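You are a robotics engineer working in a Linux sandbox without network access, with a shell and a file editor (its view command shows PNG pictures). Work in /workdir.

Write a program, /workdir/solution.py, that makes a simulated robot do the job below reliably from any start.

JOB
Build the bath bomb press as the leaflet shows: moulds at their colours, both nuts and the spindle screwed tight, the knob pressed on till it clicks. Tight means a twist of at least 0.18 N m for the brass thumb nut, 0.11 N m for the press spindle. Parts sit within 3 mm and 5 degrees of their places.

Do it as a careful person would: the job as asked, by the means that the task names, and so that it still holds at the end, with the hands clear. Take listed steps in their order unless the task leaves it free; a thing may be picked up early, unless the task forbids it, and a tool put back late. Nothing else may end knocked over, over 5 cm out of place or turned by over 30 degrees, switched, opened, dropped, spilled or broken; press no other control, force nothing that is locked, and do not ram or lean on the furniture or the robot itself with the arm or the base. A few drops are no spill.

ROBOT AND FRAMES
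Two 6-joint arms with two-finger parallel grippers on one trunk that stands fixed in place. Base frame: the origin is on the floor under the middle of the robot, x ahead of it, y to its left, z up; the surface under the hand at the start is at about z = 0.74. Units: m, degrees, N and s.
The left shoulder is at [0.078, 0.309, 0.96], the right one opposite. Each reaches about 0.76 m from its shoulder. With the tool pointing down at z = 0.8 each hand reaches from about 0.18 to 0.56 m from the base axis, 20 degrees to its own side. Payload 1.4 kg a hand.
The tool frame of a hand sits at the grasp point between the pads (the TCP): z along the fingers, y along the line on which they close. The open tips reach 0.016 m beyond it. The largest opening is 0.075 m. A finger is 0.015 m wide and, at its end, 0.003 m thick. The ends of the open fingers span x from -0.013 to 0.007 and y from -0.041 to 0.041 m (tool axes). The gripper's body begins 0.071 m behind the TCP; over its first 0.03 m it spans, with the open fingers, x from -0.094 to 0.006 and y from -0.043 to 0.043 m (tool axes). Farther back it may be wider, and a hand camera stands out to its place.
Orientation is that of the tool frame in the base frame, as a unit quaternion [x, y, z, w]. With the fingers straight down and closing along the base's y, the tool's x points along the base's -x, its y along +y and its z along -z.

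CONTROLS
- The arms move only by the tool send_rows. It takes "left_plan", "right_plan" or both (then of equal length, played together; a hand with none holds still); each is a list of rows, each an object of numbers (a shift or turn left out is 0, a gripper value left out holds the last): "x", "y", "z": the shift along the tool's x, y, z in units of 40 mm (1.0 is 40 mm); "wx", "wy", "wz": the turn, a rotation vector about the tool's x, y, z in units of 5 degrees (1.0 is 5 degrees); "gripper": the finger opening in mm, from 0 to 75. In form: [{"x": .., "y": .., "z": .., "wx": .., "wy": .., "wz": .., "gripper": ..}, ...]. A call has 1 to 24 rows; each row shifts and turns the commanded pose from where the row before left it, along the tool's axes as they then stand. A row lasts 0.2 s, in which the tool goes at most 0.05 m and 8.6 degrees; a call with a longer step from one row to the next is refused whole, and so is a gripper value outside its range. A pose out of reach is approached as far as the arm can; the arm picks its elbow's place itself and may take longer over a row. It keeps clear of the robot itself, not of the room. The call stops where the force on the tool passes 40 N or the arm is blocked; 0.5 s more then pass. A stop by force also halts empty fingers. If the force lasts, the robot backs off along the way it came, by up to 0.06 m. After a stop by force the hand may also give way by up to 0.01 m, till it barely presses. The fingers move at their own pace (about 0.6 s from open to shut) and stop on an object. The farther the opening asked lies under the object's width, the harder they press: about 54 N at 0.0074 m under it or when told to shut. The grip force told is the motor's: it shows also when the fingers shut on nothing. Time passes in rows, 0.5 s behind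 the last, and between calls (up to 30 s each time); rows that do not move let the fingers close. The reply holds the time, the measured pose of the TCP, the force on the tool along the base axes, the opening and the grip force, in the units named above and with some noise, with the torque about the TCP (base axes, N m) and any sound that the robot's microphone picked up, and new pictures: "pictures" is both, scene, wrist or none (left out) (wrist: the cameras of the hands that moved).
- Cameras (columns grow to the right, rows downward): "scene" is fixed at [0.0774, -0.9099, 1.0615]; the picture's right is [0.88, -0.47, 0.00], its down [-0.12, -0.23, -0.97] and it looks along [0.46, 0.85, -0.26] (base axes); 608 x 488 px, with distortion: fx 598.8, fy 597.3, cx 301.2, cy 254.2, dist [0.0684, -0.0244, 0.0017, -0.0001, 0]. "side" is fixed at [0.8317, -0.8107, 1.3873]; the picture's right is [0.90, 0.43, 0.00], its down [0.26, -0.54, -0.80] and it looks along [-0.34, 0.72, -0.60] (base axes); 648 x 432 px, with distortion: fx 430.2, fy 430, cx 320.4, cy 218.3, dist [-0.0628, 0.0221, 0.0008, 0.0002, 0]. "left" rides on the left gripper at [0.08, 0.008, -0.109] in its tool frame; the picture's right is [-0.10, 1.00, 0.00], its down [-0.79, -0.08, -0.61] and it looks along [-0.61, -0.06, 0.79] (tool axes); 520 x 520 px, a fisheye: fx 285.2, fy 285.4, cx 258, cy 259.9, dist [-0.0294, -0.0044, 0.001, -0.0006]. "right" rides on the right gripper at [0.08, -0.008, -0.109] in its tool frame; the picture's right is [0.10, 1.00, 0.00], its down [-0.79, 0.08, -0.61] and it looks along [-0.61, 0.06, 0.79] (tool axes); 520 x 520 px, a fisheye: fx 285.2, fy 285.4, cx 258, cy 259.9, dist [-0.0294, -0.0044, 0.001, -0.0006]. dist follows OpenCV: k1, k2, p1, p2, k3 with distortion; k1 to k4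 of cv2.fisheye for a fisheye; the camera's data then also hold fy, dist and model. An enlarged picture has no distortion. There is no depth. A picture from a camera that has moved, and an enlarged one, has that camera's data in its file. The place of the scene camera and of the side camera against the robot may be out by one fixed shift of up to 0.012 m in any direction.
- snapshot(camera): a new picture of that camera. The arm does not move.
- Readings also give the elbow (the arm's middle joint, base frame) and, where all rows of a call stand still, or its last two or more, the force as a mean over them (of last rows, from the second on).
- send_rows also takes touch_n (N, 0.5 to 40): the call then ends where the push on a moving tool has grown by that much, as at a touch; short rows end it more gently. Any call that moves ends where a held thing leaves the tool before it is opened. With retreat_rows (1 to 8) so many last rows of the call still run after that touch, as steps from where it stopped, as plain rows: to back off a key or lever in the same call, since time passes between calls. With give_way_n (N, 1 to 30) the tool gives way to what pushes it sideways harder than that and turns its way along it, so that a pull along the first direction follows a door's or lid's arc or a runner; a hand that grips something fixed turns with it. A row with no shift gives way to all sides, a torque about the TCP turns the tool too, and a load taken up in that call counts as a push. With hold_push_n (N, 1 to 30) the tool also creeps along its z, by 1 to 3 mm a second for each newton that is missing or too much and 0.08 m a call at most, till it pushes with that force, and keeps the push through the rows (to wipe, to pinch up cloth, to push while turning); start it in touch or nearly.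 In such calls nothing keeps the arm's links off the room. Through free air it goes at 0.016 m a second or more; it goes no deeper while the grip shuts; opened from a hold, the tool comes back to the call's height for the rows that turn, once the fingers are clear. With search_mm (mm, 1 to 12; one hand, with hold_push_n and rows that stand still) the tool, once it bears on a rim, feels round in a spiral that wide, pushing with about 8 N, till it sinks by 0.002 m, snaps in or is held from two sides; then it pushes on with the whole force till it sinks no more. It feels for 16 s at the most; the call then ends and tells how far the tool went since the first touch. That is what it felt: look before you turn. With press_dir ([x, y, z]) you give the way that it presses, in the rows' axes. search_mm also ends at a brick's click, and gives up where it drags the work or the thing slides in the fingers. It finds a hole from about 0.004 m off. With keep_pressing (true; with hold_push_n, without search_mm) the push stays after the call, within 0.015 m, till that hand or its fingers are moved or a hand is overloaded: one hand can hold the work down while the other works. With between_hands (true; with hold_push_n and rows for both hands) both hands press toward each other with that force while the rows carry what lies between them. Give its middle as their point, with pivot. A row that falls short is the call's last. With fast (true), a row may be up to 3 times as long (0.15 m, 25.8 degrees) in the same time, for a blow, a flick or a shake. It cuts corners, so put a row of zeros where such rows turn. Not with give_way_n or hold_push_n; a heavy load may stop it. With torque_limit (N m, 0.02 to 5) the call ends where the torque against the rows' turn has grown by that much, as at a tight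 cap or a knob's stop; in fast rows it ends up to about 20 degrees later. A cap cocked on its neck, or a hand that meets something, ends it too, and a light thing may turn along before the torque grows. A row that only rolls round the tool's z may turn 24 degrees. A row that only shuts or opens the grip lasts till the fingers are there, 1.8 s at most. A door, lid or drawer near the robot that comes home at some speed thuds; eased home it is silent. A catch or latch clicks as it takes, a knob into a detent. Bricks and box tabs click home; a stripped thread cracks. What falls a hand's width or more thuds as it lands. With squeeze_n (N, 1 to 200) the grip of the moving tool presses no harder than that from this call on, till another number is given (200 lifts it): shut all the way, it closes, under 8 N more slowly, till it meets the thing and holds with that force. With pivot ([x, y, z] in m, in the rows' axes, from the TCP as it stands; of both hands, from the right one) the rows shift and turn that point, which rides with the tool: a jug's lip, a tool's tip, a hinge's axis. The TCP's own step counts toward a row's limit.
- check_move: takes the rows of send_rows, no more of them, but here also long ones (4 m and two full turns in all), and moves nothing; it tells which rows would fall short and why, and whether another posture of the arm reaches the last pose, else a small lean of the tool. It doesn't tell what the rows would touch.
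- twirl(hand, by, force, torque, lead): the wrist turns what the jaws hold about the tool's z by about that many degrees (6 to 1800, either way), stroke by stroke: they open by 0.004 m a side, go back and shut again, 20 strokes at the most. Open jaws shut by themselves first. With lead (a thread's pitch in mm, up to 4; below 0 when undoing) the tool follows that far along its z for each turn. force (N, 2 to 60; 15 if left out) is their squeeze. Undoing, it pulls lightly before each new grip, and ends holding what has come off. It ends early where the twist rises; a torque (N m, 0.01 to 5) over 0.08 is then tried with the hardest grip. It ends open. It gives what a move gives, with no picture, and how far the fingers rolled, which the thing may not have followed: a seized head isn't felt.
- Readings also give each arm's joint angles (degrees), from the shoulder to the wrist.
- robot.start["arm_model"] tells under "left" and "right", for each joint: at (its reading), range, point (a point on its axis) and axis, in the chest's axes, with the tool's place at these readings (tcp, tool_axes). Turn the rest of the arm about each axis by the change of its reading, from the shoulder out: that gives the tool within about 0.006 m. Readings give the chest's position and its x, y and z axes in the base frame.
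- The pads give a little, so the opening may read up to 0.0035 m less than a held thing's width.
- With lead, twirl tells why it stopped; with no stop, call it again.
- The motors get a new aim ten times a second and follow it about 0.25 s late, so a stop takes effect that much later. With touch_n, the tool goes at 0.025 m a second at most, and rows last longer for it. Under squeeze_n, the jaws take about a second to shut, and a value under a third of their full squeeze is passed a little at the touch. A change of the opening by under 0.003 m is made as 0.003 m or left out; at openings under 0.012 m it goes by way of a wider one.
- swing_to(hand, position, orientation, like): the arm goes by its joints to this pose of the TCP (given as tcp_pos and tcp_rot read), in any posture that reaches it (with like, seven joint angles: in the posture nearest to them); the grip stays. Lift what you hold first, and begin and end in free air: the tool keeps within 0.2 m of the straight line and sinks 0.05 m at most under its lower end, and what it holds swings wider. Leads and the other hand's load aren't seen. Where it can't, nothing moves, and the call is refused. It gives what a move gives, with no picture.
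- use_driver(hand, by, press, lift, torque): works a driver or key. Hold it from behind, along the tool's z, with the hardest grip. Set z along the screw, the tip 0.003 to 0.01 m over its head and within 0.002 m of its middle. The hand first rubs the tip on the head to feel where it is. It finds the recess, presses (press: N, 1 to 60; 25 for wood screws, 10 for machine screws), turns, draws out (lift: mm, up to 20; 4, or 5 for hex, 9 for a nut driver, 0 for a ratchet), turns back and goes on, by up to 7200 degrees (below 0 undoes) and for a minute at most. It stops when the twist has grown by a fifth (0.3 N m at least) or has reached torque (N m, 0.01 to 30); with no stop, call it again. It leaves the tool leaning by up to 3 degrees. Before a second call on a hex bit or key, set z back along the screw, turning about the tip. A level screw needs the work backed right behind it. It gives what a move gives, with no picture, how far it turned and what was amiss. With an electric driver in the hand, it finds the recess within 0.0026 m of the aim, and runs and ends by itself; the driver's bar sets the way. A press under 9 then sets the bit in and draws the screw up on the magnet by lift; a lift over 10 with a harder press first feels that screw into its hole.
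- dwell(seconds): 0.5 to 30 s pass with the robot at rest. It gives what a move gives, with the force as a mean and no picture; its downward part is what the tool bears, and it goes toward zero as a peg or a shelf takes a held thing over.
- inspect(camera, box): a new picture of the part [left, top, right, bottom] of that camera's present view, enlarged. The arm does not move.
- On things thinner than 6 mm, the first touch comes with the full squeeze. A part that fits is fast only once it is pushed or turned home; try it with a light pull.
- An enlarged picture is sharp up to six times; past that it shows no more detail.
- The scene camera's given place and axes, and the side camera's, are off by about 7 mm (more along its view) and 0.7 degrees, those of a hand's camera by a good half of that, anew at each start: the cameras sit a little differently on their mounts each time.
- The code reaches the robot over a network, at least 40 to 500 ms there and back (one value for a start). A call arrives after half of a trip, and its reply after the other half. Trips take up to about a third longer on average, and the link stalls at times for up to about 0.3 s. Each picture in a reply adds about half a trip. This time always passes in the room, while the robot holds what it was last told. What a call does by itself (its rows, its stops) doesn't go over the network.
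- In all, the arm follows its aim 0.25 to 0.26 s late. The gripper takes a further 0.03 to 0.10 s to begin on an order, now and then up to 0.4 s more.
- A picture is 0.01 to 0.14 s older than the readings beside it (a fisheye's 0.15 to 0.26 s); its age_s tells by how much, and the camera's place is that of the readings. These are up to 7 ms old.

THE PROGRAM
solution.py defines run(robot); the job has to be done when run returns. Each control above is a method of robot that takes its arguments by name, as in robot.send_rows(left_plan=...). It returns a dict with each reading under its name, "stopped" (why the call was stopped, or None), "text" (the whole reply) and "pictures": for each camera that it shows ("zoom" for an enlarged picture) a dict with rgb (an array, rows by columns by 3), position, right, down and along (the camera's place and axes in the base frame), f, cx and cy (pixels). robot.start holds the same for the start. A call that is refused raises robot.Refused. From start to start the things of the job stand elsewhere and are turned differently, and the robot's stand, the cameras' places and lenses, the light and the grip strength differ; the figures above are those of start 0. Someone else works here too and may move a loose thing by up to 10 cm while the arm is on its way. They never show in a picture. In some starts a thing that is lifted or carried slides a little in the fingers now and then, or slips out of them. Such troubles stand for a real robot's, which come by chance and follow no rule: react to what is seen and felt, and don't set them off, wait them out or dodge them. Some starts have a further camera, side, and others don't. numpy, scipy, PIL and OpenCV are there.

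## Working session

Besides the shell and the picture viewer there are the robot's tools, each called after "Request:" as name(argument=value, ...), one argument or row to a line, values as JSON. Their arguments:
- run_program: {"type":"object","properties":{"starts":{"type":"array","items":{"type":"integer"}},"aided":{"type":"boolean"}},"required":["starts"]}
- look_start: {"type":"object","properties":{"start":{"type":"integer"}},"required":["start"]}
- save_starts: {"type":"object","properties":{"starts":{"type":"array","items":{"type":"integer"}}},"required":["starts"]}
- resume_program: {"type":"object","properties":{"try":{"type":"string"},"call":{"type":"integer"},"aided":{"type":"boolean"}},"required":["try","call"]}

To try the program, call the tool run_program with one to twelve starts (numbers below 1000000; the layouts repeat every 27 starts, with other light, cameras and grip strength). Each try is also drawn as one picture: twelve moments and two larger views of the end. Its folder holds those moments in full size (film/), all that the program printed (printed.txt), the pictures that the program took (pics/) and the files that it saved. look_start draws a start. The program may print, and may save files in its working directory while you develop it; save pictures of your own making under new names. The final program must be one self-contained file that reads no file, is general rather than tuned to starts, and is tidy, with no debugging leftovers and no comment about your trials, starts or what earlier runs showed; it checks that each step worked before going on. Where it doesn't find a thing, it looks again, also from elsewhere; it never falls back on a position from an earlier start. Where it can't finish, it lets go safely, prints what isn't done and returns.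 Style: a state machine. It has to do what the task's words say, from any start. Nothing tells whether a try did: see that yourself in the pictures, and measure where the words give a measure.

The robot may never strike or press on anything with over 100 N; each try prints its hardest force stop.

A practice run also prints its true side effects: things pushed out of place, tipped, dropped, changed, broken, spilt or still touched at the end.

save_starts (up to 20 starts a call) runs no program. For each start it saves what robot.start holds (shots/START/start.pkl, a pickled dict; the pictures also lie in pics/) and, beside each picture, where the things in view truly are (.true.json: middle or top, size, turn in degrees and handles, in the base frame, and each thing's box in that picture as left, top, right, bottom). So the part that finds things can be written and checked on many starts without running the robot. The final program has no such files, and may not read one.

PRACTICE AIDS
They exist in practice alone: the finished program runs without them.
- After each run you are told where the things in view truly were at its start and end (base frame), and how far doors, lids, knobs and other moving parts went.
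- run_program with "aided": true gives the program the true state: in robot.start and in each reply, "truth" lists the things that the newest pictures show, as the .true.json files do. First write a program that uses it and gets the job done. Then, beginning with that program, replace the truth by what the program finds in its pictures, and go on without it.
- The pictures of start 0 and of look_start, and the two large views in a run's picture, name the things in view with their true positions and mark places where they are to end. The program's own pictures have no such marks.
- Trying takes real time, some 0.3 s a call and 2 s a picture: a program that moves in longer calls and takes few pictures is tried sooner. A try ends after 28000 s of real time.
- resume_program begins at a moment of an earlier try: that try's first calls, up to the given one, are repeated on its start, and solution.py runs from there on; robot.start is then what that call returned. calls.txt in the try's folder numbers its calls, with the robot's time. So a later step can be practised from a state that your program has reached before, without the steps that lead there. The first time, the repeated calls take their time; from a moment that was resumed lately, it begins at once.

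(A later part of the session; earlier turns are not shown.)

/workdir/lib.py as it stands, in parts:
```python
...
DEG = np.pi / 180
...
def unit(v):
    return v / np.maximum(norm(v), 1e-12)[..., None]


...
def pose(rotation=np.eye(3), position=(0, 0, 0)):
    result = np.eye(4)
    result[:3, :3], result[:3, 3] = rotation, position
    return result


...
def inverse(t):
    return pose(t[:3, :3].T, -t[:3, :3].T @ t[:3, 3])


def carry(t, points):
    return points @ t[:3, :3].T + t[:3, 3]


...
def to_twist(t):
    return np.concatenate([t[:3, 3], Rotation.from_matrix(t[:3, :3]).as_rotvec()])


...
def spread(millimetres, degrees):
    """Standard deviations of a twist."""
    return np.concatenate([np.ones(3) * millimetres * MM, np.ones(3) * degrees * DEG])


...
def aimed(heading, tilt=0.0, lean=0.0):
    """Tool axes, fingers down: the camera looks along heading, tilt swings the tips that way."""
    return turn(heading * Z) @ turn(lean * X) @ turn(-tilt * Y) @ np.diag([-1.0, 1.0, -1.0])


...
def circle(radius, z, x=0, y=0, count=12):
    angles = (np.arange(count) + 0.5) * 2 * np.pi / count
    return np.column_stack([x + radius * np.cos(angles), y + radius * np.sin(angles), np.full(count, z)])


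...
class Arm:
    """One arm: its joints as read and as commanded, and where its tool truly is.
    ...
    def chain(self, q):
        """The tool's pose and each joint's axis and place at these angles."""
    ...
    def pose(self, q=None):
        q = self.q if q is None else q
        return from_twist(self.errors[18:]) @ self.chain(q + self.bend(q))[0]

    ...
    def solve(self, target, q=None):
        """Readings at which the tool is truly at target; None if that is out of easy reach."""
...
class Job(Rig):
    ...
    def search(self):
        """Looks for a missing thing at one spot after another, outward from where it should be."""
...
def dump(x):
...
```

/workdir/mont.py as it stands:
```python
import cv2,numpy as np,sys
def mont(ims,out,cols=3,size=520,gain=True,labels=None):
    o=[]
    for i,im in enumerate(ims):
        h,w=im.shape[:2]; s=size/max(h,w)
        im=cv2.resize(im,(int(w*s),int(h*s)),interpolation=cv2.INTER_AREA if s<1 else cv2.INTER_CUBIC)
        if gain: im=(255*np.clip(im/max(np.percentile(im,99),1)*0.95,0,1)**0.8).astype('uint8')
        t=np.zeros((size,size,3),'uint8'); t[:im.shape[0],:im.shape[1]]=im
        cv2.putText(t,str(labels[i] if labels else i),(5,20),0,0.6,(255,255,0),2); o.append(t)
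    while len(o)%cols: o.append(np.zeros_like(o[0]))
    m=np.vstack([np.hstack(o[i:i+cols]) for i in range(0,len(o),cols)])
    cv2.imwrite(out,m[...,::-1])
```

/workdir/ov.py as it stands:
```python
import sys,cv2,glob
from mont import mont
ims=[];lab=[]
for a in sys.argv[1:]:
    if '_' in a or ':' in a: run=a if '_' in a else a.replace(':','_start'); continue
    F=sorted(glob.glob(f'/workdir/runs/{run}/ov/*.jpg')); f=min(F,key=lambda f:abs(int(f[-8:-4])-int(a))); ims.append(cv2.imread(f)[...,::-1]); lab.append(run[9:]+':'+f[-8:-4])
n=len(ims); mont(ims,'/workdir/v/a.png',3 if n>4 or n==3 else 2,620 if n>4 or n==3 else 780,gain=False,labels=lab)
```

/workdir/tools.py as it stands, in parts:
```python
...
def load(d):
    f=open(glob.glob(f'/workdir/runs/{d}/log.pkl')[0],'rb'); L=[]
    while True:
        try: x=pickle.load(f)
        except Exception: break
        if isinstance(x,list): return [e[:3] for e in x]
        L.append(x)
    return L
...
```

View /workdir/v/a.png

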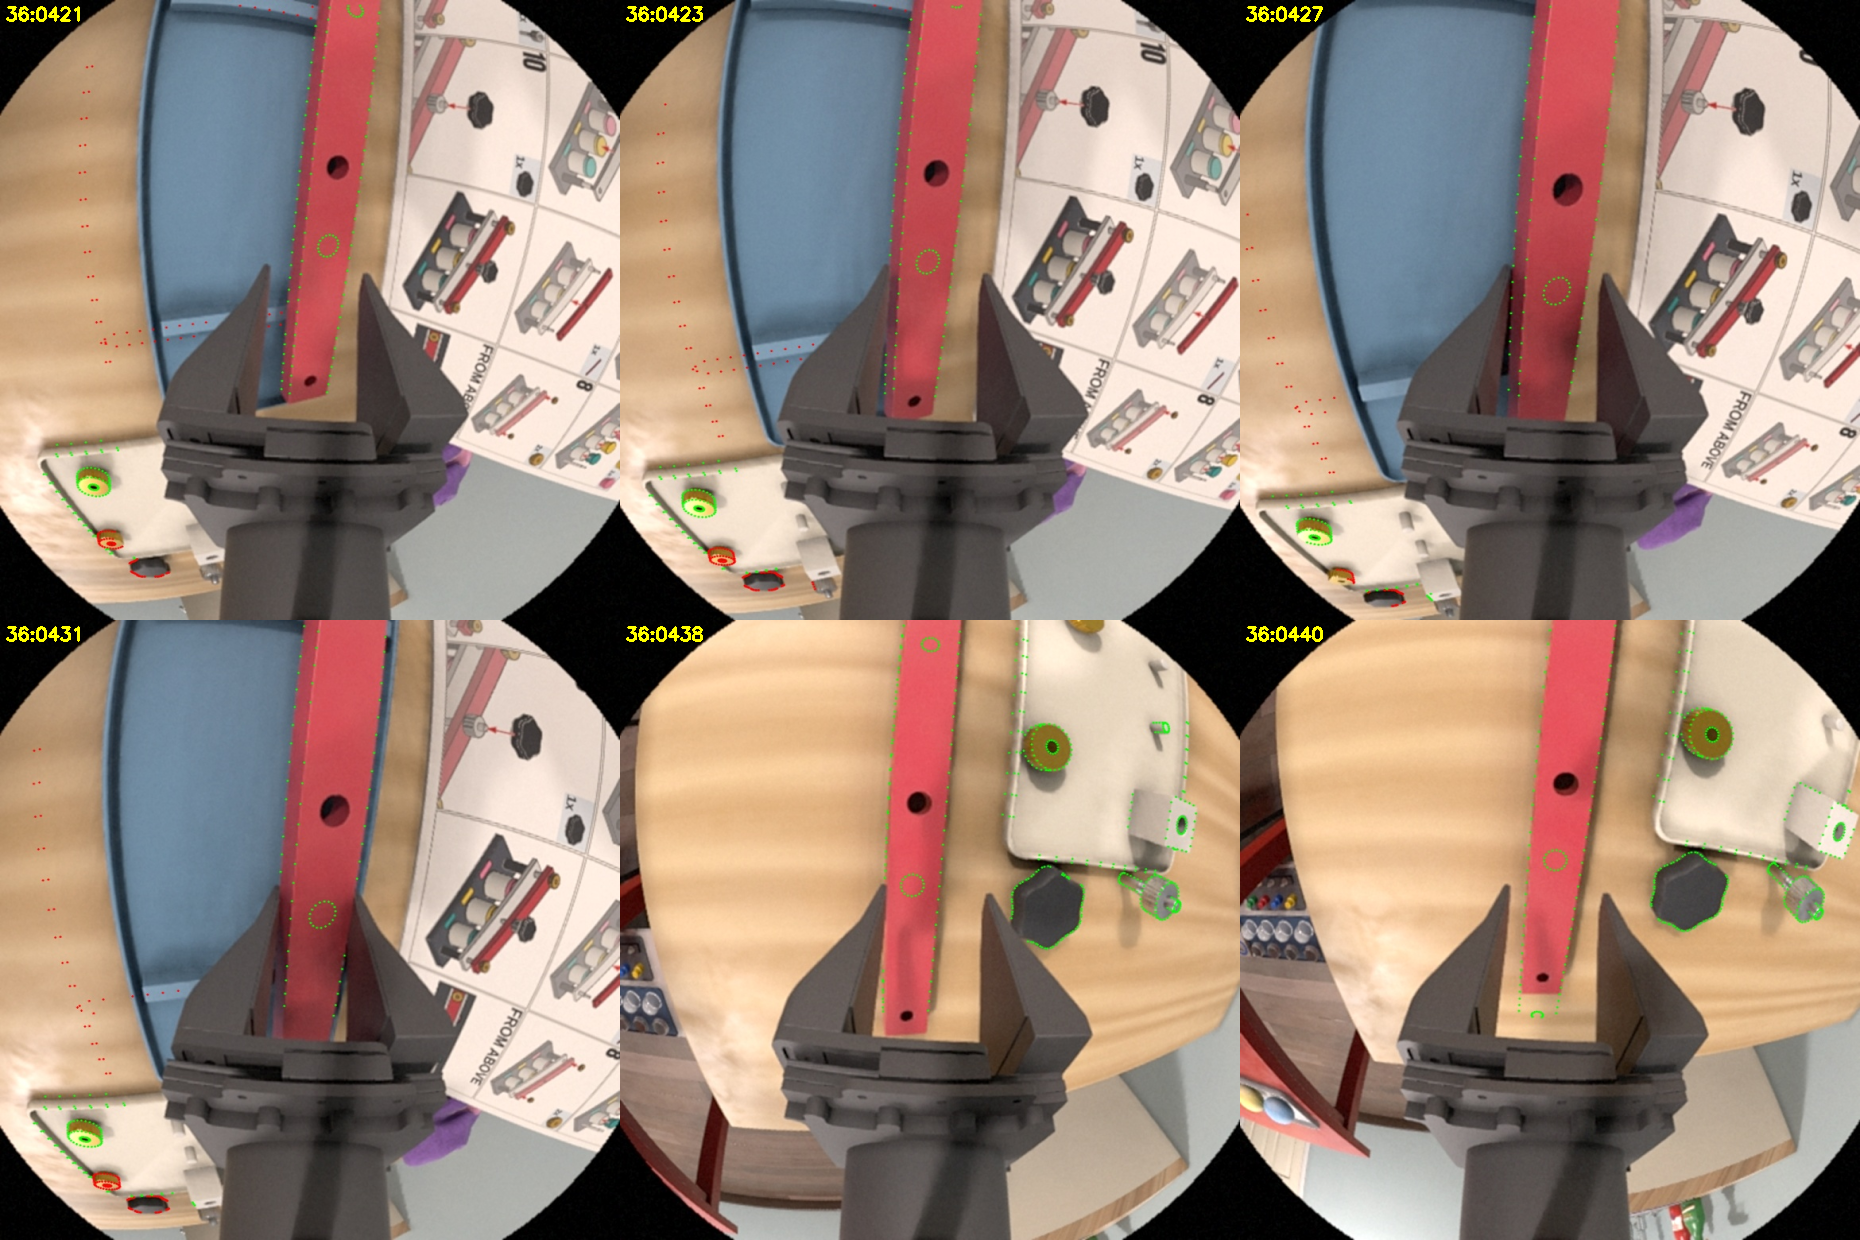

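```bash
cd /workdir && for s in 27 29 36 51; do echo "--- $s"; awk '$1<=40' runs/020_start$s/notes.txt | grep -e found -e unsure -e missing -e '==' -e base\  -e post | cut -c10-130 | sed 's/  */ /g' | tr '\n' '|' ; echo; done; cat t5.py
```

```text
--- 27
 == survey base right| found teal lower mould 0.82 [448.84 286.39 741.11] [ 0.01 -0.01 1. ]| found yellow lower mould 0.78 [456.66 370.17 743.05] [ 0.01 -0.01 1. ]| found pink lower mould 0.83 [439.92 202.22 742.73] [ 0.01 -0.01 1. ]| found sleeve 0.87 [608.24 185.13 742.67] [-0.01 0. 1. ]| found sleeve 0.84 [616.73 269.06 742.88] [-0.01 0. 1. ]| found sleeve 0.76 [697.69 356.42 741.72] [-0. 0. 1.]| found teal upper mould 0.83 [541.13 361.6 742.32] [-0.01 0.01 1. ]| found yellow upper mould 0.82 [524.7 193.35 741.63] [-0.01 0.01 1. ]| found pink upper mould 0.82 [533.06 277.7 741.56] [-0.01 0.01 1. ]| found tube 0.87 [ 550.12 -304.68 743.1 ] [-0. 0. 1.]| found tube 0.88 [ 441.66 -527.88 738.9 ] [-0. 0. 1.]| found plate 0.82 [582.39 -75.9 754.74] [-0. 0. 1.]| found nut 0.83 [ 498.48 -354.33 742.66] [-0. 0. 1.]| found nut 0.81 [ 469.44 -298.82 743.2 ] [0. 0. 1.]| found knob 0.95 [ 470.16 -433.3 741.05] [ 0. -0.01 1. ]| found cream tray 0.84 [ 509.1 -374.04 739.65] [-0. 0. 1.]| found bar 0.6 [ 651.22 -109.4 753.12] [-0. -0.03 1. ]| found black tray 0.56 [530.75 274.1 741.69] [-0. -0.01 1. ]| unsure blue tray 0.48 [608. -76. 739.] blue tray 0.47 [609. -77. 739.] blue tray 0.46 [602. -77. 739.]| found spindle 0.81 [ 591.81 -506.42 738.58] [-0.01 0. 1. ]| unsure| missing []| == choose base right| == check_base base right| base [467.26 -72.16 759. ] -0.9030692828501178| == grasp_base base right| post left 2.1| post right 2.3| shifted base [-1.59 -1.98 -0.02 0.04 0.21 -0.02] 0.46 0.81| shifted base [-0.25 2.72 -0.22 -0.16 -0.06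 0.23] 0.51 0.79| == move_base base right| == choose base right| == check_base base right| base [290.88 0.38 758.84] 0.15679585189349865| == choose base right| == plan teal lower mould right| == grasp teal lower mould left|
--- 29
 == survey base right| found teal lower mould 0.8 [458.23 247.96 744.18] [ 0.01 -0.01 1. ]| found yellow lower mould 0.8 [458.29 332.9 744.7 ] [ 0.01 -0.01 1. ]| found pink lower mould 0.82 [457.75 163.48 743.87] [ 0.01 -0.01 1. ]| found sleeve 0.86 [627.07 162.65 744.08] [-0.01 -0. 1. ]| found sleeve 0.8 [627.19 247.52 745.27] [-0.01 -0. 1. ]| found teal upper mould 0.84 [542.77 332.46 744.57] [-0.01 0.01 1. ]| found yellow upper mould 0.87 [542.99 162.56 742.9 ] [-0.01 0.01 1. ]| found pink upper mould 0.83 [543.31 247.66 743.28] [-0.01 0.01 1. ]| found tube 0.85 [ 555.09 -302.5 743.04] [-0. 0. 1.]| found tube 0.76 [ 551.6 -494.16 739.97] [-0. -0. 1.]| found plate 0.78 [585.84 -72.95 755.02] [-0.01 -0. 1. ]| found bar 0.85 [ 664.5 -149.31 754.55] [-0. 0.04 1. ]| found nut 0.83 [ 453.19 -384.92 741.81] [-0. -0. 1.]| found nut 0.84 [ 474.4 -297.72 741.97] [-0. 0. 1.]| found knob 0.9 [ 464.21 -510.62 735.92] [0.02 0.02 1. ]| found cream tray 0.83 [ 514.76 -372.23 738.67] [-0. -0. 1.]| found blue tray 0.63 [613.98 -72.73 740.17] [-0.02 -0. 1. ]| found black tray 0.58 [540.96 245.35 743.71] [-0.01 -0.01 1. ]| unsure sleeve 0.29 [ 456. -295. 740.] sleeve 0.29 [ 456. -302. 742.] sleeve 0.25 [ 460. -330. 742.]| found spindle 0.77 [ 586.73 -443.2 742.9 ] [0. 0. 1.]| unsure| missing ['sleeve']| == choose base right| == search base right| unsure sleeve 0.32 [572. 159. 806.] sleeve 0.29 [599. 145. 805.] sleeve 0.29 [607. 216. 809.]| unsure sleeve 0.40 [568. 174. 811.] sleeve 0.30 [566. 182. 809.] sleeve 0.29 [607. 224. 809.]| found sleeve 0.64 [660.38 379.97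 769.06] [ 0.26 0.97 -0. ]| unsure| == choose base right| == check_base base right| base [491.11 -72.99 759. ] -0.30730522662856385| == grasp_base base right| post left 2.1| post right 2.3|
--- 36
 == survey base right| found teal lower mould 0.81 [442.44 254.75 742.53] [ 0.01 -0.01 1. ]| found yellow lower mould 0.79 [437.23 339.1 743.13] [ 0.01 -0.01 1. ]| found pink lower mould 0.82 [447.37 170.55 742.49] [ 0.01 -0.01 1. ]| found sleeve 0.86 [605.91 349.21 744. ] [-0.01 -0. 1. ]| found sleeve 0.81 [623.29 192.18 743.71] [-0.01 0. 1. ]| found sleeve 0.86 [616.3 272.68 743.28] [-0.01 0. 1. ]| found teal upper mould 0.83 [521.89 344.28 742.34] [-0.01 0. 1. ]| found yellow upper mould 0.81 [532.78 174.89 741.55] [-0.02 0.01 1. ]| found pink upper mould 0.81 [527.61 259.76 741.47] [-0.01 0.01 1. ]| found tube 0.8 [ 544.64 -302.01 743.32] [-0. 0. 1.]| found plate 0.77 [573.81 -72.65 755.26] [-0.01 0. 1. ]| found nut 0.73 [ 438.1 -410.95 741.88] [0. 0. 1.]| found nut 0.82 [ 464.21 -297.4 742.81] [-0. 0. 1.]| found knob 0.9 [ 453.93 -512.5 737.45] [-0. 0. 1.]| found cream tray 0.83 [ 504.49 -372.13 739.23] [-0. 0. 1.]| found blue tray 0.6 [573.74 -72.36 739.84] [-0. -0. 1.]| found black tray 0.56 [525.32 257.25 742.86] [-0.01 -0.01 1. ]| found bar 0.54 [ 643.9 -117.01 753.05] [-0.01 0.01 1. ]| unsure tube 0.38 [400. 350. 742.] tube 0.34 [ 562. -369. 745.] tube 0.33 [400. 338. 742.]| found spindle 0.75 [ 536.5 -491.6 738.72] [0. 0. 1.]| unsure| missing ['tube']| == choose base right| == search base right| found tube 0.87 [ 554.47 -371.52 749.68] [0.88 0.36 0.3 ]| unsure| == choose base right| == check_base base right| base [479.09 -60.52 758.99] 1.222732720294437| == grasp_base base right| post left 2.3| post right 2.3| == move_base base right|
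--- 51
 == survey base right| found teal lower mould 0.83 [469.98 252.2 742.95] [ 0.01 -0.01 1. ]| found yellow lower mould 0.82 [468.69 336.79 743.74] [ 0.01 -0.01 1. ]| found pink lower mould 0.82 [470.52 167.71 742.58] [ 0.01 -0.01 1. ]| found sleeve 0.88 [639.52 169.2 741.58] [ 0. -0. 1.]| found sleeve 0.81 [653.66 248.41 741.81] [ 0. -0. 1.]| found sleeve 0.8 [681.57 415.43 741.02] [0. 0. 1.]| found teal upper mould 0.83 [487.93 414.78 739.84] [-0. 0.01 1. ]| found yellow upper mould 0.92 [555.72 168.19 740.93] [-0. 0.01 1. ]| found pink upper mould 0.89 [555.2 253.13 741.04] [-0. 0. 1.]| found tube 0.78 [ 572.31 -296.5 742.05] [ 0.01 -0. 1. ]| found tube 0.73 [ 602.7 -506.37 738.04] [0. 0. 1.]| found plate 0.84 [600.87 -67.04 753.3 ] [-0. -0. 1.]| found nut 0.84 [ 492.42 -351.89 742.17] [0. 0. 1.]| found nut 0.82 [ 492.1 -291.79 742.26] [0. 0.01 1. ]| found knob 0.92 [ 472.6 -460.9 740.75] [0.01 0. 1. ]| found cream tray 0.76 [ 532.68 -366.79 738.23] [ 0. -0. 1.]| found black tray 0.63 [552.78 252.69 740.58] [-0. -0.01 1. ]| found bar 0.56 [672.74 4.34 752.68] [-0.02 0. 1. ]| unsure blue tray 0.42 [627. 1. 736.] blue tray 0.39 [ 626. -124. 740.] blue tray 0.37 [ 629. -136. 738.]| found spindle 0.73 [ 555.08 -454.15 744.83] [-0.04 -0.08 1. ]| unsure| missing []| == choose base right| == check_base base right| base [455.26 -64.43 759. ] 173.7757015916915| == grasp_base base right| post left 2.3| post right 2.5| shifted base [ 1.06 -1.46 -0.23 0.1 0.4 0.25] 0.53 0.73| == move_base base right| == choose base right| == check_base base right| base [296.68 -0.33 759.64] -179.63267304034088| == choose base right| == plan teal lower mould right| == grasp teal lower mould left|
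from lib import *
from tools import *
import sys,time
for d in sorted(glob.glob('runs/009*')):
    if sys.argv[1:] and d[-2:] not in sys.argv: continue
    L=load(d[5:])
    class R: start=L[0][2]
    J=Job(R); W=J.world; t0=time.time(); V=[]
    import lib; lib.note=lambda *a: None
    base=J.base=W.add('base',shift((0.47,-0.08,0.759)),np.zeros((6,6))); W.things.remove(base)
    for i,c,r in shots(L):
        if i==0: continue
        for a in W.arms: a.read(r)
        v=View(r['pictures'][c]); a=W.arms[c=='right']; W.absorb(v,a,{}); V.append(v)
        if base not in W.things: W.locate(base,v); tl=time.time()-t0; nb=len(V)
    def miss():
        names=[s.name for s in J.steps]+['cream tray','blue tray','black tray']
        for t in W.things:
            if t.name in names: names.remove(t.name)
        return names
    W.find([n for n in miss() if n!='spindle'],V); W.find([n for n in miss() if n=='spindle'],V); m=miss(); t1=time.time()
    W.find(m,V,[])
    T=truth_poses(int(d[-2:])); G=T[0][1]@inverse(base.local); out=[]
    for b in W.things:
        p=(G@b.local)[:3,3]; c=[t[:3,3] for k,t in T if k==b.name]
        e=min([p-x for x in c],key=norm) if c else p
        tl_=np.degrees(np.arccos(b.local[2,2]))
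        if 'tray' not in b.name and (norm(e)>0.005 or tl_>2): out.append('%s %s %.0f'%(b.name[:7],(e*1000).round().astype(int),tl_))
    print(d[-2:],'base %d %.1fs; %.0fs %.0fs'%(nb,tl,t1-t0,time.time()-t1),m,miss(),'; '.join(out),flush=True)
    pickle.dump(dump(W),open('/tmp/W%s.pkl'%d[-2:],'wb'))
```

```bash
cd /workdir && awk '$1>=762' runs/020_start36/notes.txt | grep -v -e align -e route -e ' look ' -e '== screw' -e '== rewind' -e 'at grasp' -e 'in hand' | cut -c1-110 | sed 's/  */ /g' | tail -n +24 | tr '\n' '|' | cut -c1-9000
```

```text
 800 1264 == choose bar right| 800 1264 sits [ 170.85 -159.53 -124.71] 0.3| 800 1264 sits [ 170.85 -159.53 -124.71] 0.3| 800 1264 == plan nut right| 800 1264 plan right True 1.5 0.0 [ 0. 0. -1.] [ 464.37 -297.73 743.32] [ 0. -0.01 1. ]| 800 1264 == grasp nut right| 807 1279 shifted nut [ 0.14 -1.01 -0.07 0.03 0.03 -0.01] 0.66 0.84| 808 1281 took nut 28.4| 810 1282 == bring nut right| 813 1290 == enter nut right| 817 1296 entered [ 0.4 0.13 -3.45 -0.37 -0.42 0.12]| 817 1296 == lower nut right| 819 1298 seated [ 0.55 -0.32 6.44 -0.41 -0.58 0.07]| 820 1304 turned False 0.02 0.0288 99 6.435995288894446| 823 1314 turned False 0.02 0.0288 99 6.167962993654982| 826 1323 turned False 0.03 0.0288 99 5.739196706933598| 829 1332 turned False 0.02 0.0284 99 4.795325584982621| 832 1340 turned False 0.02 0.0284 99 4.248716196459554| 835 1349 turned False 0.07 0.0284 99 3.2673362630006437| 838 1358 turned False 0.01 0.0284 99 2.662206406556706| 841 1368 turned False 0.03 0.0284 99 1.987258220149542| 844 1377 turned False -0.03 0.0284 99 0.9433174884426165| 847 1386 turned False 0.02 0.0284 99 0.378478911157643| 850 1394 stopped: stopped in row 8 (right hand): the torque grew by the amount asked; the commanded pose is| 850 1394 turned True -0.08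 0.029 -4 -0.05755535412292545| 850 1394 == tighten nut right| 852 1397 twist 1 0.06 -4.1| 853 1398 twist 2 0.07 -4.0| 854 1399 twist 3 0.12 -3.5| 855 1401 twist 4 0.16 -2.5| 856 1402 twist 5 0.17 -1.8| 857 1404 twist 6 0.17 -1.2| 858 1405 twist 7 0.19 -0.2| 859 1406 twist 8 0.18 0.5| 860 1408 twist 9 0.21 1.2| 861 1409 twist 10 0.27 2.2| 862 1410 twist 11 0.24 2.7| 863 1412 twist 12 0.29 3.4| 864 1413 twist 13 0.28 4.4| 865 1415 twist 14 0.35 5.0| 866 1416 twist 15 0.38 5.8| 867 1418 == release nut right| 870 1421 sits [ 0.77 -0.25 -0.19] 2.2| 870 1421 == tick_off nut right| 870 1421 == choose nut right| 870 1421 sits [ 144.45 -548.04 -124.75] 0.9| 870 1421 sits [ 144.45 -548.04 -124.75] 0.9| 870 1421 == plan nut right| 870 1421 plan right False 1.5 0.0 [ 0. 0. -1.] [ 437.58 -412.06 743.1 ] [ 0.02 -0.01 1. ]| 870 1421 == grasp nut right| 876 1434 shifted nut [ 0.16 0.6 -0.02 -0.01 0.11 0.03] 0.65 0.73| 877 1435 took nut 28.4| 879 1437 == set_down nut right| 879 1437 stage [440. 0. 740.] [0. 0. 1.] [0. 0. 1.]| 883 1447 set down [ 0.18 0.01 -0.29 0.13 -0.08 0.28]| 886 1450 == choose nut right| 886 1450 sits [ 145.67 -135.66 -130.26] 1.8| 886 1450 sits [ 145.67 -135.66 -130.26] 1.8| 886 1450 == plan nut right| 886 1450 plan left True 1.2 0.3 [ 0. 0. -1.] [439.92 0.33 738.23] [-0.02 0.02 1. ]| 886 1450 == grasp nut left| 893 1467 shifted nut [ 1.12 -0.72 -0.12 0.42 -0.12 -0.04] 0.87 0.96| 897 1472 took nut 28.2| 899 1474 == bring nut left| 901 1479 == enter nut left| 908 1487 entered [ 0.19 0.41 -4.53 0.17 0.16 0.23]| 908 1487 == lower nut left| 910 1489 seated [0.25 0.54 5.45 0.15 0.07 0.2 ]| 911 1494 turned False 0.04 0.0282 93 5.449762097325461| 913 1498 shifted base [ 0.41 0.34 0.1 -0.12 0.01 0.23] 0.72 0.81| 914 1502 turned False 0.03 0.0284 93 5.425679887090212| 917 1511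 turned False 0.01 0.0284 93 4.888265740584018| 920 1520 turned False 0.04 0.0284 93 4.636409049524076| 923 1528 turned False 0.04 0.0284 93 3.6438301208512343| 926 1537 turned False 0.03 0.0284 93 3.0159487833036422| 929 1546 turned False 0.05 0.0284 94 2.3312757897961944| 932 1554 turned False 0.06 0.0284 93 1.8379647360499973| 935 1563 turned False 0.05 0.0284 93 0.6946227725410097| 938 1572 turned False 0.01 0.0284 94 0.9004800852458317| 941 1579 stopped: stopped in row 7 (left hand): the torque grew by the amount asked; the commanded pose is | 941 1579 turned True -0.1 0.0288 -35 0.07078163794297154| 941 1579 == tighten nut left| 943 1582 twist 1 0.1 -34.4| 944 1583 twist 2 0.12 -34.2| 945 1585 twist 3 0.09 -33.5| 946 1586 twist 4 0.13 -32.4| 947 1588 twist 5 0.18 -32.0| 948 1589 twist 6 0.27 -31.2| 949 1590 twist 7 0.15 -30.1| 950 1592 twist 8 0.17 -29.6| 951 1593 twist 9 0.18 -28.6| 952 1594 twist 10 0.33 -27.8| 953 1596 twist 11 0.2 -26.8| 954 1597 twist 12 0.23 -26.1| 955 1598 twist 13 0.3 -25.6| 956 1600 twist 14 0.27 -24.8| 957 1601 twist 15 0.31 -24.1| 958 1602 twist 16 0.34 -23.2| 959 1604 twist 17 0.37 -22.6| 960 1606 == release nut left| 963 1608 sits [ 0.4 -0.53 0.01] 2.4| 963 1608 == tick_off nut left| 963 1608 == choose nut left| 963 1608 sits [ 241.51 -493.68 -94.09] 0.7| 963 1608 sits [ 241.51 -493.68 -94.09] 0.7| 963 1608 == plan spindle left| 963 1608 plan right True 1.35 0.15 [ 0.26 0. -0.97] [ 536.35 -492.99 739.52] [ 0.01 -0.01 1. ]| 963 1608 == grasp spindle right| 971 1625 took spindle 26.8| 973 1627 == bring spindle right| 976 1640 shifted spindle [ 0.34 1.86 -0.08 2.46 -0.52 0.03] 0.51 0.62| 976 1640 == enter spindle right| 980 1646 entered [-0.23 0.22 -5.51 -0.35 -0.12 0.23]| 980 1646 == lower spindle right| 982 1648 seated [ 0.06 0.14 10.48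 -0.05 -0.41 -0.36]| 984 1652 == regrip spindle right| 990 1670 turned False 0.06 0.0272 101 7.639372224618583| 993 1679 turned False 0.08 0.0272 101 6.958259418255295| 996 1688 turned False 0.04 0.0274 100 5.846266132919908| 999 1697 turned False 0.02 0.0272 101 4.901397155884965|1002 1706 turned False 0.03 0.0272 101 3.78726388493304|1005 1714 turned False -0.03 0.0274 101 2.657290372148168|1007 1718 shifted spindle [ 0.94 0.63 -0.84 0.59 -0.67 -0.02] 0.57 0.66|1008 1723 turned False 0.01 0.0272 101 1.1127553112296198|1011 1732 turned False 0.04 0.0272 101 0.61859460231139|1014 1740 turned False 0.02 0.0272 101 -0.32114487705096906|1017 1749 turned False -0.04 0.0274 101 -1.354039153921505|1020 1756 stopped: stopped in row 7 (right hand): the torque grew by the amount asked; the commanded pose is|1020 1756 turned True -0.13 0.0276 -31 -2.387229215206176|1020 1756 == tighten spindle right|1022 1759 twist 1 0.08 -30.6|1023 1761 twist 2 0.06 -30.3|1024 1762 twist 3 0.15 -30.0|1025 1764 twist 4 0.11 -28.9|1026 1765 twist 5 0.14 -28.1|1027 1766 twist 6 0.18 -27.3|1028 1768 twist 7 0.17 -26.2|1029 1769 twist 8 0.18 -25.6|1030 1770 twist 9 0.14 -24.7|1031 1772 twist 10 0.22 -23.8|1032 1773 twist 11 0.21 -23.2|1033 1774 twist 12 0.18 -21.9|1034 1776 twist 13 0.14 -21.0|1035 1777 twist 14 0.09 -20.1|1036 1779 twist 15 0.23 -19.2|1037 1780 twist 16 0.28 -19.2|1038 1782 == release spindle right|1041 1784 shifted spindle [ 0.99 -0.26 -0.17 -0.17 -2.29 -0.4 ] 0.67 0.78|1041 1784 sits [-1.21 -1.09 -2.78] 2.0|1041 1784 == tick_off spindle right|1041 1784 == choose spindle right|1041 1784 sits [ 162.1 -516.05 -147.42] 0.4|1041 1784 sits [ 162.1 -516.05 -147.42] 0.4|1041 1784 == plan knob right|1041 1784 plan right True 1.45 0.05 [ 0.09 0. -1. ] [ 455.7 -514.63 737.19] [-0.01 -0. 1. ]|1041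 1784 == grasp knob right|1051 1804 took knob 53.2|1053 1805 == bring knob right|1056 1817 == enter knob right|1061 1823 entered [ 0.66 -1.14 -5.33 -0.29 -0.07 -0.07]|1061 1823 == press knob right|1063 1827 pressed 0.007 0.7 |1064 1828 pressed 0.014 4.9 |1065 1830 pressed 0.021 7.3 |1066 1831 pressed 0.028 11.5 |1067 1833 pressed 0.035 13.8 |1068 1834 pressed 0.042 15.4 snap|1069 1836 == release knob right|1072 1840 sits [ 1.48 -1.73 -1.41] 0.4|1072 1840 == tick_off knob right|1072 1840 == choose knob right|1072 1840 == finish right|
```

```bash
cd /workdir && awk '$1>=108 && $1<=136' runs/020_start51/notes.txt | cut -c1-130;  python ov.py 020:51 122 127 129 174
```

```text
 108  174   shifted pink lower mould [-0.26 -0.74 -1.12 -0.2  -0.05 -0.02] 0.65 0.78
 108  174     look l base:0.74 plow:0.78
 108  174   entered [-0.6  -1.   -5.74 -0.3   0.26 -0.19]
 108  174 == lower pink lower mould left
 110  176   shifted base [ 0.48  0.72 -0.05  0.06 -0.05 -0.2 ] 0.67 0.76
 110  176     look l base:0.76 plow:0.80
 110  176   seated [-1.17 -0.97 -2.38 -0.53  0.82  0.34]
 110  176 == release pink lower mould left
 113  179   shifted base [-1.58 -0.77  0.43  0.03  0.1   0.25] 0.58 0.75
 113  179     look l base:0.75 plow:0.80
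 113  179   sits [-1.43 -1.53 -4.85] 1.0
 113  179 == tick_off pink lower mould left
 113  179 == choose pink lower mould left
 113  179   sits [-343.67  -88.73  -18.21] 0.3
 113  179 == plan sleeve left
 113  179   plan left True 1.1 0.4 [-0.64  0.   -0.77] [639.22 169.85 741.86] [0. 0. 1.]
 113  179 == grasp sleeve left
 113  179   route left 0.86 0.0
 115  187     look l sleev:0.71
 115  187   at grasp [ -0.54   1.14 -52.29  -0.06  -0.11   0.03]
 117  189     look l sleev:0.80
 117  189   at grasp [ -0.21  -0.79 -24.71  -0.02  -0.05   0.06]
 119  190     look l sleev:0.64
 119  190   at grasp [-0.16 -1.55  0.83 -0.03 -0.02  0.06]
 120  192   took sleeve 53.0
 122  194     look l sleev:0.76
 122  194   in hand [ 0.8   0.04 -1.08  0.02  0.27 -0.04]
 122  194 == bring sleeve left
 122  194   route left 0.86 0.0
 124  198     look l base:0.81 sleev:0.81
 124  198 == enter sleeve left
 124  198     align [-2.02 -2.11 13.55 -0.1   0.52  0.02]
 125  200     align [-0.58  2.39  0.49  0.05  0.07  0.02]
 126  201     align [-0.15 -0.85 -0.86 -0.35 -0.2   0.05]
 127  201     look l base:0.80 sleev:0.80
 127  201     align [ 0.26 -0.7  -1.31 -0.3  -0.33 -0.02]
 129  203     look l base:0.85 sleev:0.85
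 129  203   entered [ 0.44 -0.85  0.68 -0.12 -0.25 -0.1 ]
 130  205     align [-1.5   1.47  8.46  0.45  0.46  0.  ]
 131  206     align [ 0.95 -1.45 -0.39 -0.02 -0.07 -0.01]
 132  206     look l base:0.82 sleev:0.83
 132  206     align [ 1.14 -1.27 -0.57  0.01 -0.14 -0.05]
 133  208     align [ 0.79 -0.68 -0.17 -0.02 -0.04 -0.06]
 134  209     align [-0.86 -0.14 -0.22 -0.47 -0.25  0.28]
 136  210     look l base:0.85 sleev:0.81
 136  210   entered [-0.51  0.55  0.95 -0.3  -0.11  0.08]
```

View /workdir/v/a.png

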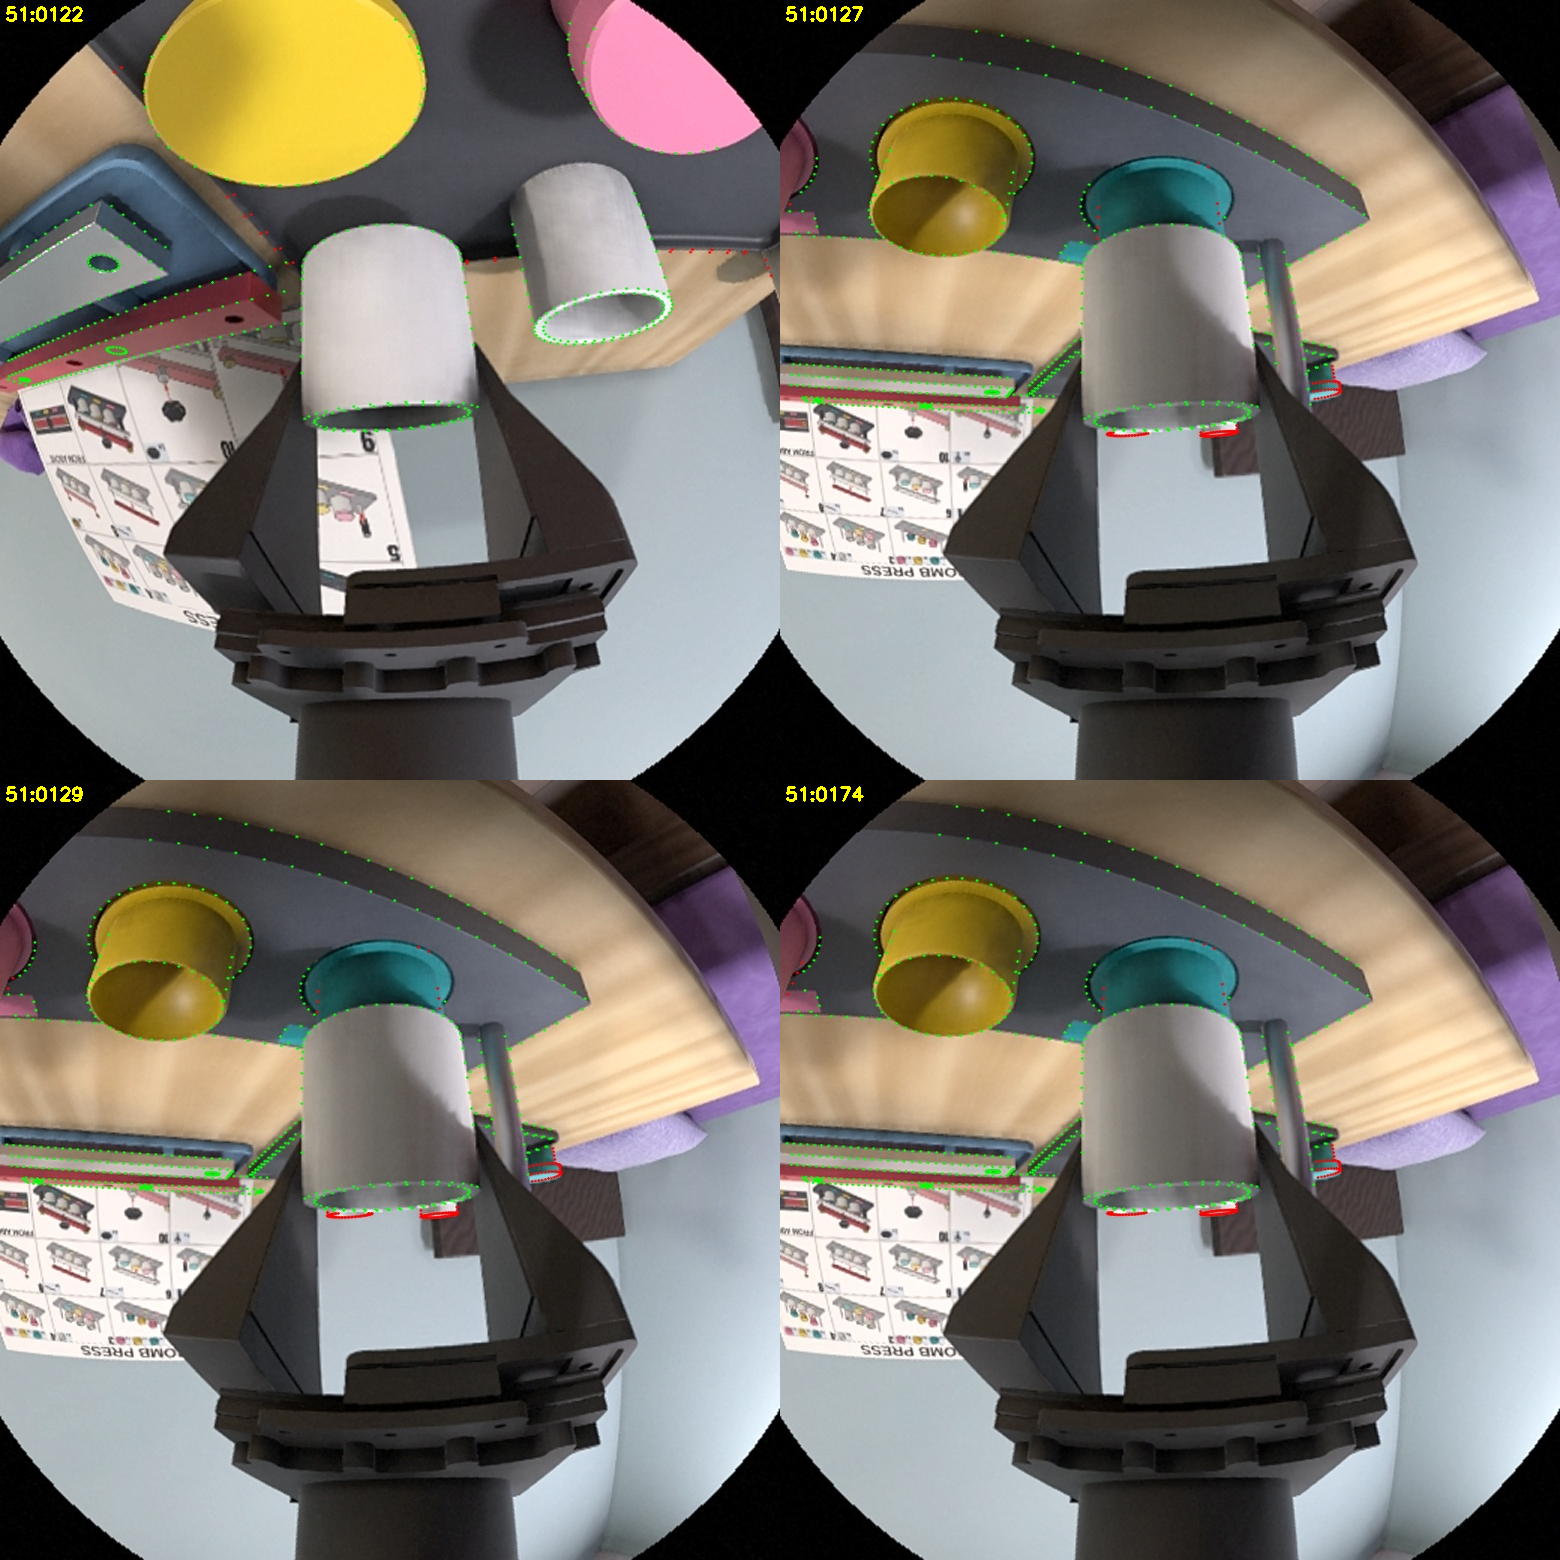

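```bash
cd /workdir && cp lib.py solution.py && cat >> solution.py <<'E'
def run(robot):
    rng = np.random.default_rng(1); out = []; t0 = time.time()
    arms = [Arm(robot.start, s) for s in ('left', 'right')]
    for a in arms: a.errors[:] = 0
    while len(out) < 700 and time.time() - t0 < 420:
        a = arms[len(out) % 3 == 2]; sg = 1 if a.side == 'left' else -1
        p = np.array([0.42, sg * rng.uniform(-0.2, 0.4), rng.uniform(0.76, 1.0)])
        R = aimed(rng.uniform(-np.pi, np.pi), rng.uniform(-60, 60) * DEG, rng.uniform(-25, 25) * DEG)
        d = unit(np.array([-1, -p[1] * rng.uniform(0, 2.5), 0]))
        q = a.solve(pose(R, p))
        if q is None: continue
        path = list(np.linspace(a.q, q, 8)[1:])
        for k in range(1, 18):
            q = a.solve(pose(R, p + d * 0.02 * k), q)
            if q is None: break
            path.append(q)
        if len(path) < 11: continue
        T = [a.chain(x)[0] for x in [a.q] + path]
        rows = [dict(zip(('x', 'y', 'z', 'wx', 'wy', 'wz'), (to_twist(inverse(u) @ v) / spread(40, 5)).tolist())) for u, v in itertools.pairwise(T)]
        try: r = robot.check_move(**{a.side + '_plan': rows})
        except robot.Refused as e: r = {'text': 'REFUSED ' + str(e)}
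        out.append((a.side, np.array(path), r['text']))
    pickle.dump((robot.start['arm_model'], robot.start['chest position'], out), open('body.pkl', 'wb')); pickle.dump(robot.start, open('start.pkl', 'wb'))
    print(len(out)); print(next((o[2] for o in out if 'body' in o[2]), '')[:900])
E
```

```text
(no output)
```

Request:
run_program(
  starts=[0],
  aided=true,
)

```text
start 0: the program ran to its end; ended at 181 s after 700 calls; force stops 0; side effects: none; picture: runs/021_start0/film.png
truly, at the start (base frame, m): press base middle [0.469, -0.068, 0.81], turned -90.0 degrees; pink lower mould middle [0.444, 0.207, 0.759], turned -95.0 degrees; mould sleeve middle [0.701, 0.364, 0.766], turned 21.0 degrees; pink upper mould middle [0.535, 0.283, 0.762], turned -95.0 degrees; yellow lower mould middle [0.459, 0.374, 0.759], turned -95.0 degrees; mould sleeve middle [0.619, 0.275, 0.77], turned -95.0 degrees; yellow upper mould middle [0.527, 0.199, 0.762], turned -95.0 degrees; teal lower mould middle [0.451, 0.29, 0.759], turned -95.0 degrees; mould sleeve middle [0.611, 0.192, 0.77], turned -95.0 degrees; teal upper mould middle [0.542, 0.367, 0.762], turned -95.0 degrees; wide press plate middle [0.59, -0.07, 0.761], turned -90.0 degrees; red head bar middle [0.657, -0.07, 0.763], turned -90.0 degrees; stop tube middle [0.56, -0.3, 0.775], turned -90.0 degrees; stop tube middle [0.454, -0.524, 0.771], turned 98.0 degrees; brass thumb nut middle [0.48, -0.295, 0.751], turned -90.0 degrees; brass thumb nut middle [0.509, -0.35, 0.751], turned -150.0 degrees
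truly, at the end (base frame, m): press base middle [0.469, -0.068, 0.81], turned -90.0 degrees; pink lower mould middle [0.444, 0.207, 0.759], turned -95.0 degrees; mould sleeve middle [0.701, 0.364, 0.766], turned 21.0 degrees; pink upper mould middle [0.535, 0.283, 0.762], turned -95.0 degrees; yellow lower mould middle [0.459, 0.374, 0.759], turned -95.0 degrees; mould sleeve middle [0.619, 0.275, 0.77], turned -95.0 degrees; yellow upper mould middle [0.527, 0.199, 0.762], turned -95.0 degrees; teal lower mould middle [0.451, 0.29, 0.759], turned -95.0 degrees; mould sleeve middle [0.611, 0.192, 0.77], turned -95.0 degrees; teal upper mould middle [0.542, 0.367, 0.762], turned -95.0 degrees; wide press plate middle [0.59, -0.07, 0.761], turned -90.0 degrees; red head bar middle [0.657, -0.07, 0.763], turned -90.0 degrees; stop tube middle [0.56, -0.3, 0.775], turned -90.0 degrees; stop tube middle [0.454, -0.524, 0.771], turned 98.0 degrees; brass thumb nut middle [0.48, -0.295, 0.751], turned -90.0 degrees; brass thumb nut middle [0.509, -0.35, 0.751], turned -150.0 degrees
700
left hand would fall short: row 15, 16, 17, 18 (row 15: the arm would meet the robot's body; short by 0.021 m and 0.0 degrees; no clear posture reaches the last pose from here; it does with the tool turned by [-1.0, 27.0, 14.0] degrees about the base axes)
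```

```bash
cd /workdir && export OMP_NUM_THREADS=1 && cat > t25.py <<'E'
from lib import *
import re,collections
start=pickle.load(open('runs/021_start0/start.pkl','rb')); _,_,out=pickle.load(open('runs/021_start0/body.pkl','rb'))
A={s:Arm(start,s) for s in('left','right')}
why=collections.Counter(); OK=[];BAD=[];EDGE=[]
for side,path,text in out:
    m=re.search(r'\(row (\d+): ([^;]*); short by ([\d.]+) m and ([\d.]+)',text)
    if not m: why['ok']+=1; OK+=[(side,q) for q in path]; continue
    k=int(m[1])-1; why[re.sub(r'\d','#',m[2])+str(k>7)]+=1
    OK+=[(side,q) for q in path[:k]]
    if 'body' in m[2]:
        BAD.append((side,path[k]))
        if k>7 and float(m[3])<0.025: f=min(float(m[3])/0.02,1); EDGE.append((side,path[k]+(path[k-1]-path[k])*f))
print(why,len(OK),len(BAD),len(EDGE))
pickle.dump((OK,BAD,EDGE),open('/tmp/body.pkl','wb'))
def feats(side,q):
    T,ax,P=A[side].chain(q); s=np.array([1,1 if side=='left' else -1,1])
    return np.array([P[2],(P[2]+P[3])/2,P[3],P[4],P[5],carry(T,np.array([-.044,0,-.09])),carry(T,np.array([.088,0,-.12])),T[:3,3]])*s
im=np.full((1000,2000,3),255,'uint8')
for j in range(8):
    ox,oy=(j%4)*500,(j//4)*500
    for L,c,r in((OK,(200,200,200),1),(EDGE,(0,0,255),2)):
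        for s,q in L[::1 if r>1 else 2]:
            p=feats(s,q)[j]; cv2.circle(im,(int(ox+250-p[1]*600),int(oy+400-p[0]*900*2/3)),r,c,-1)
    cv2.putText(im,'elbow fore j4 j5 j6 hand cam tcp'.split()[j],(ox+10,oy+20),0,0.7,(0,0,0),2); cv2.circle(im,(ox+250,oy+400),60,(255,0,0),1)
cv2.imwrite('v/a.png',im)
E
python t25.py
```

```text
Counter({"the arm would meet the robot's bodyTrue": 453, 'ok': 234, 'the arm would meet the other armFalse': 8, 'the arm would meet the other armTrue': 5}) 12408 453 453
```

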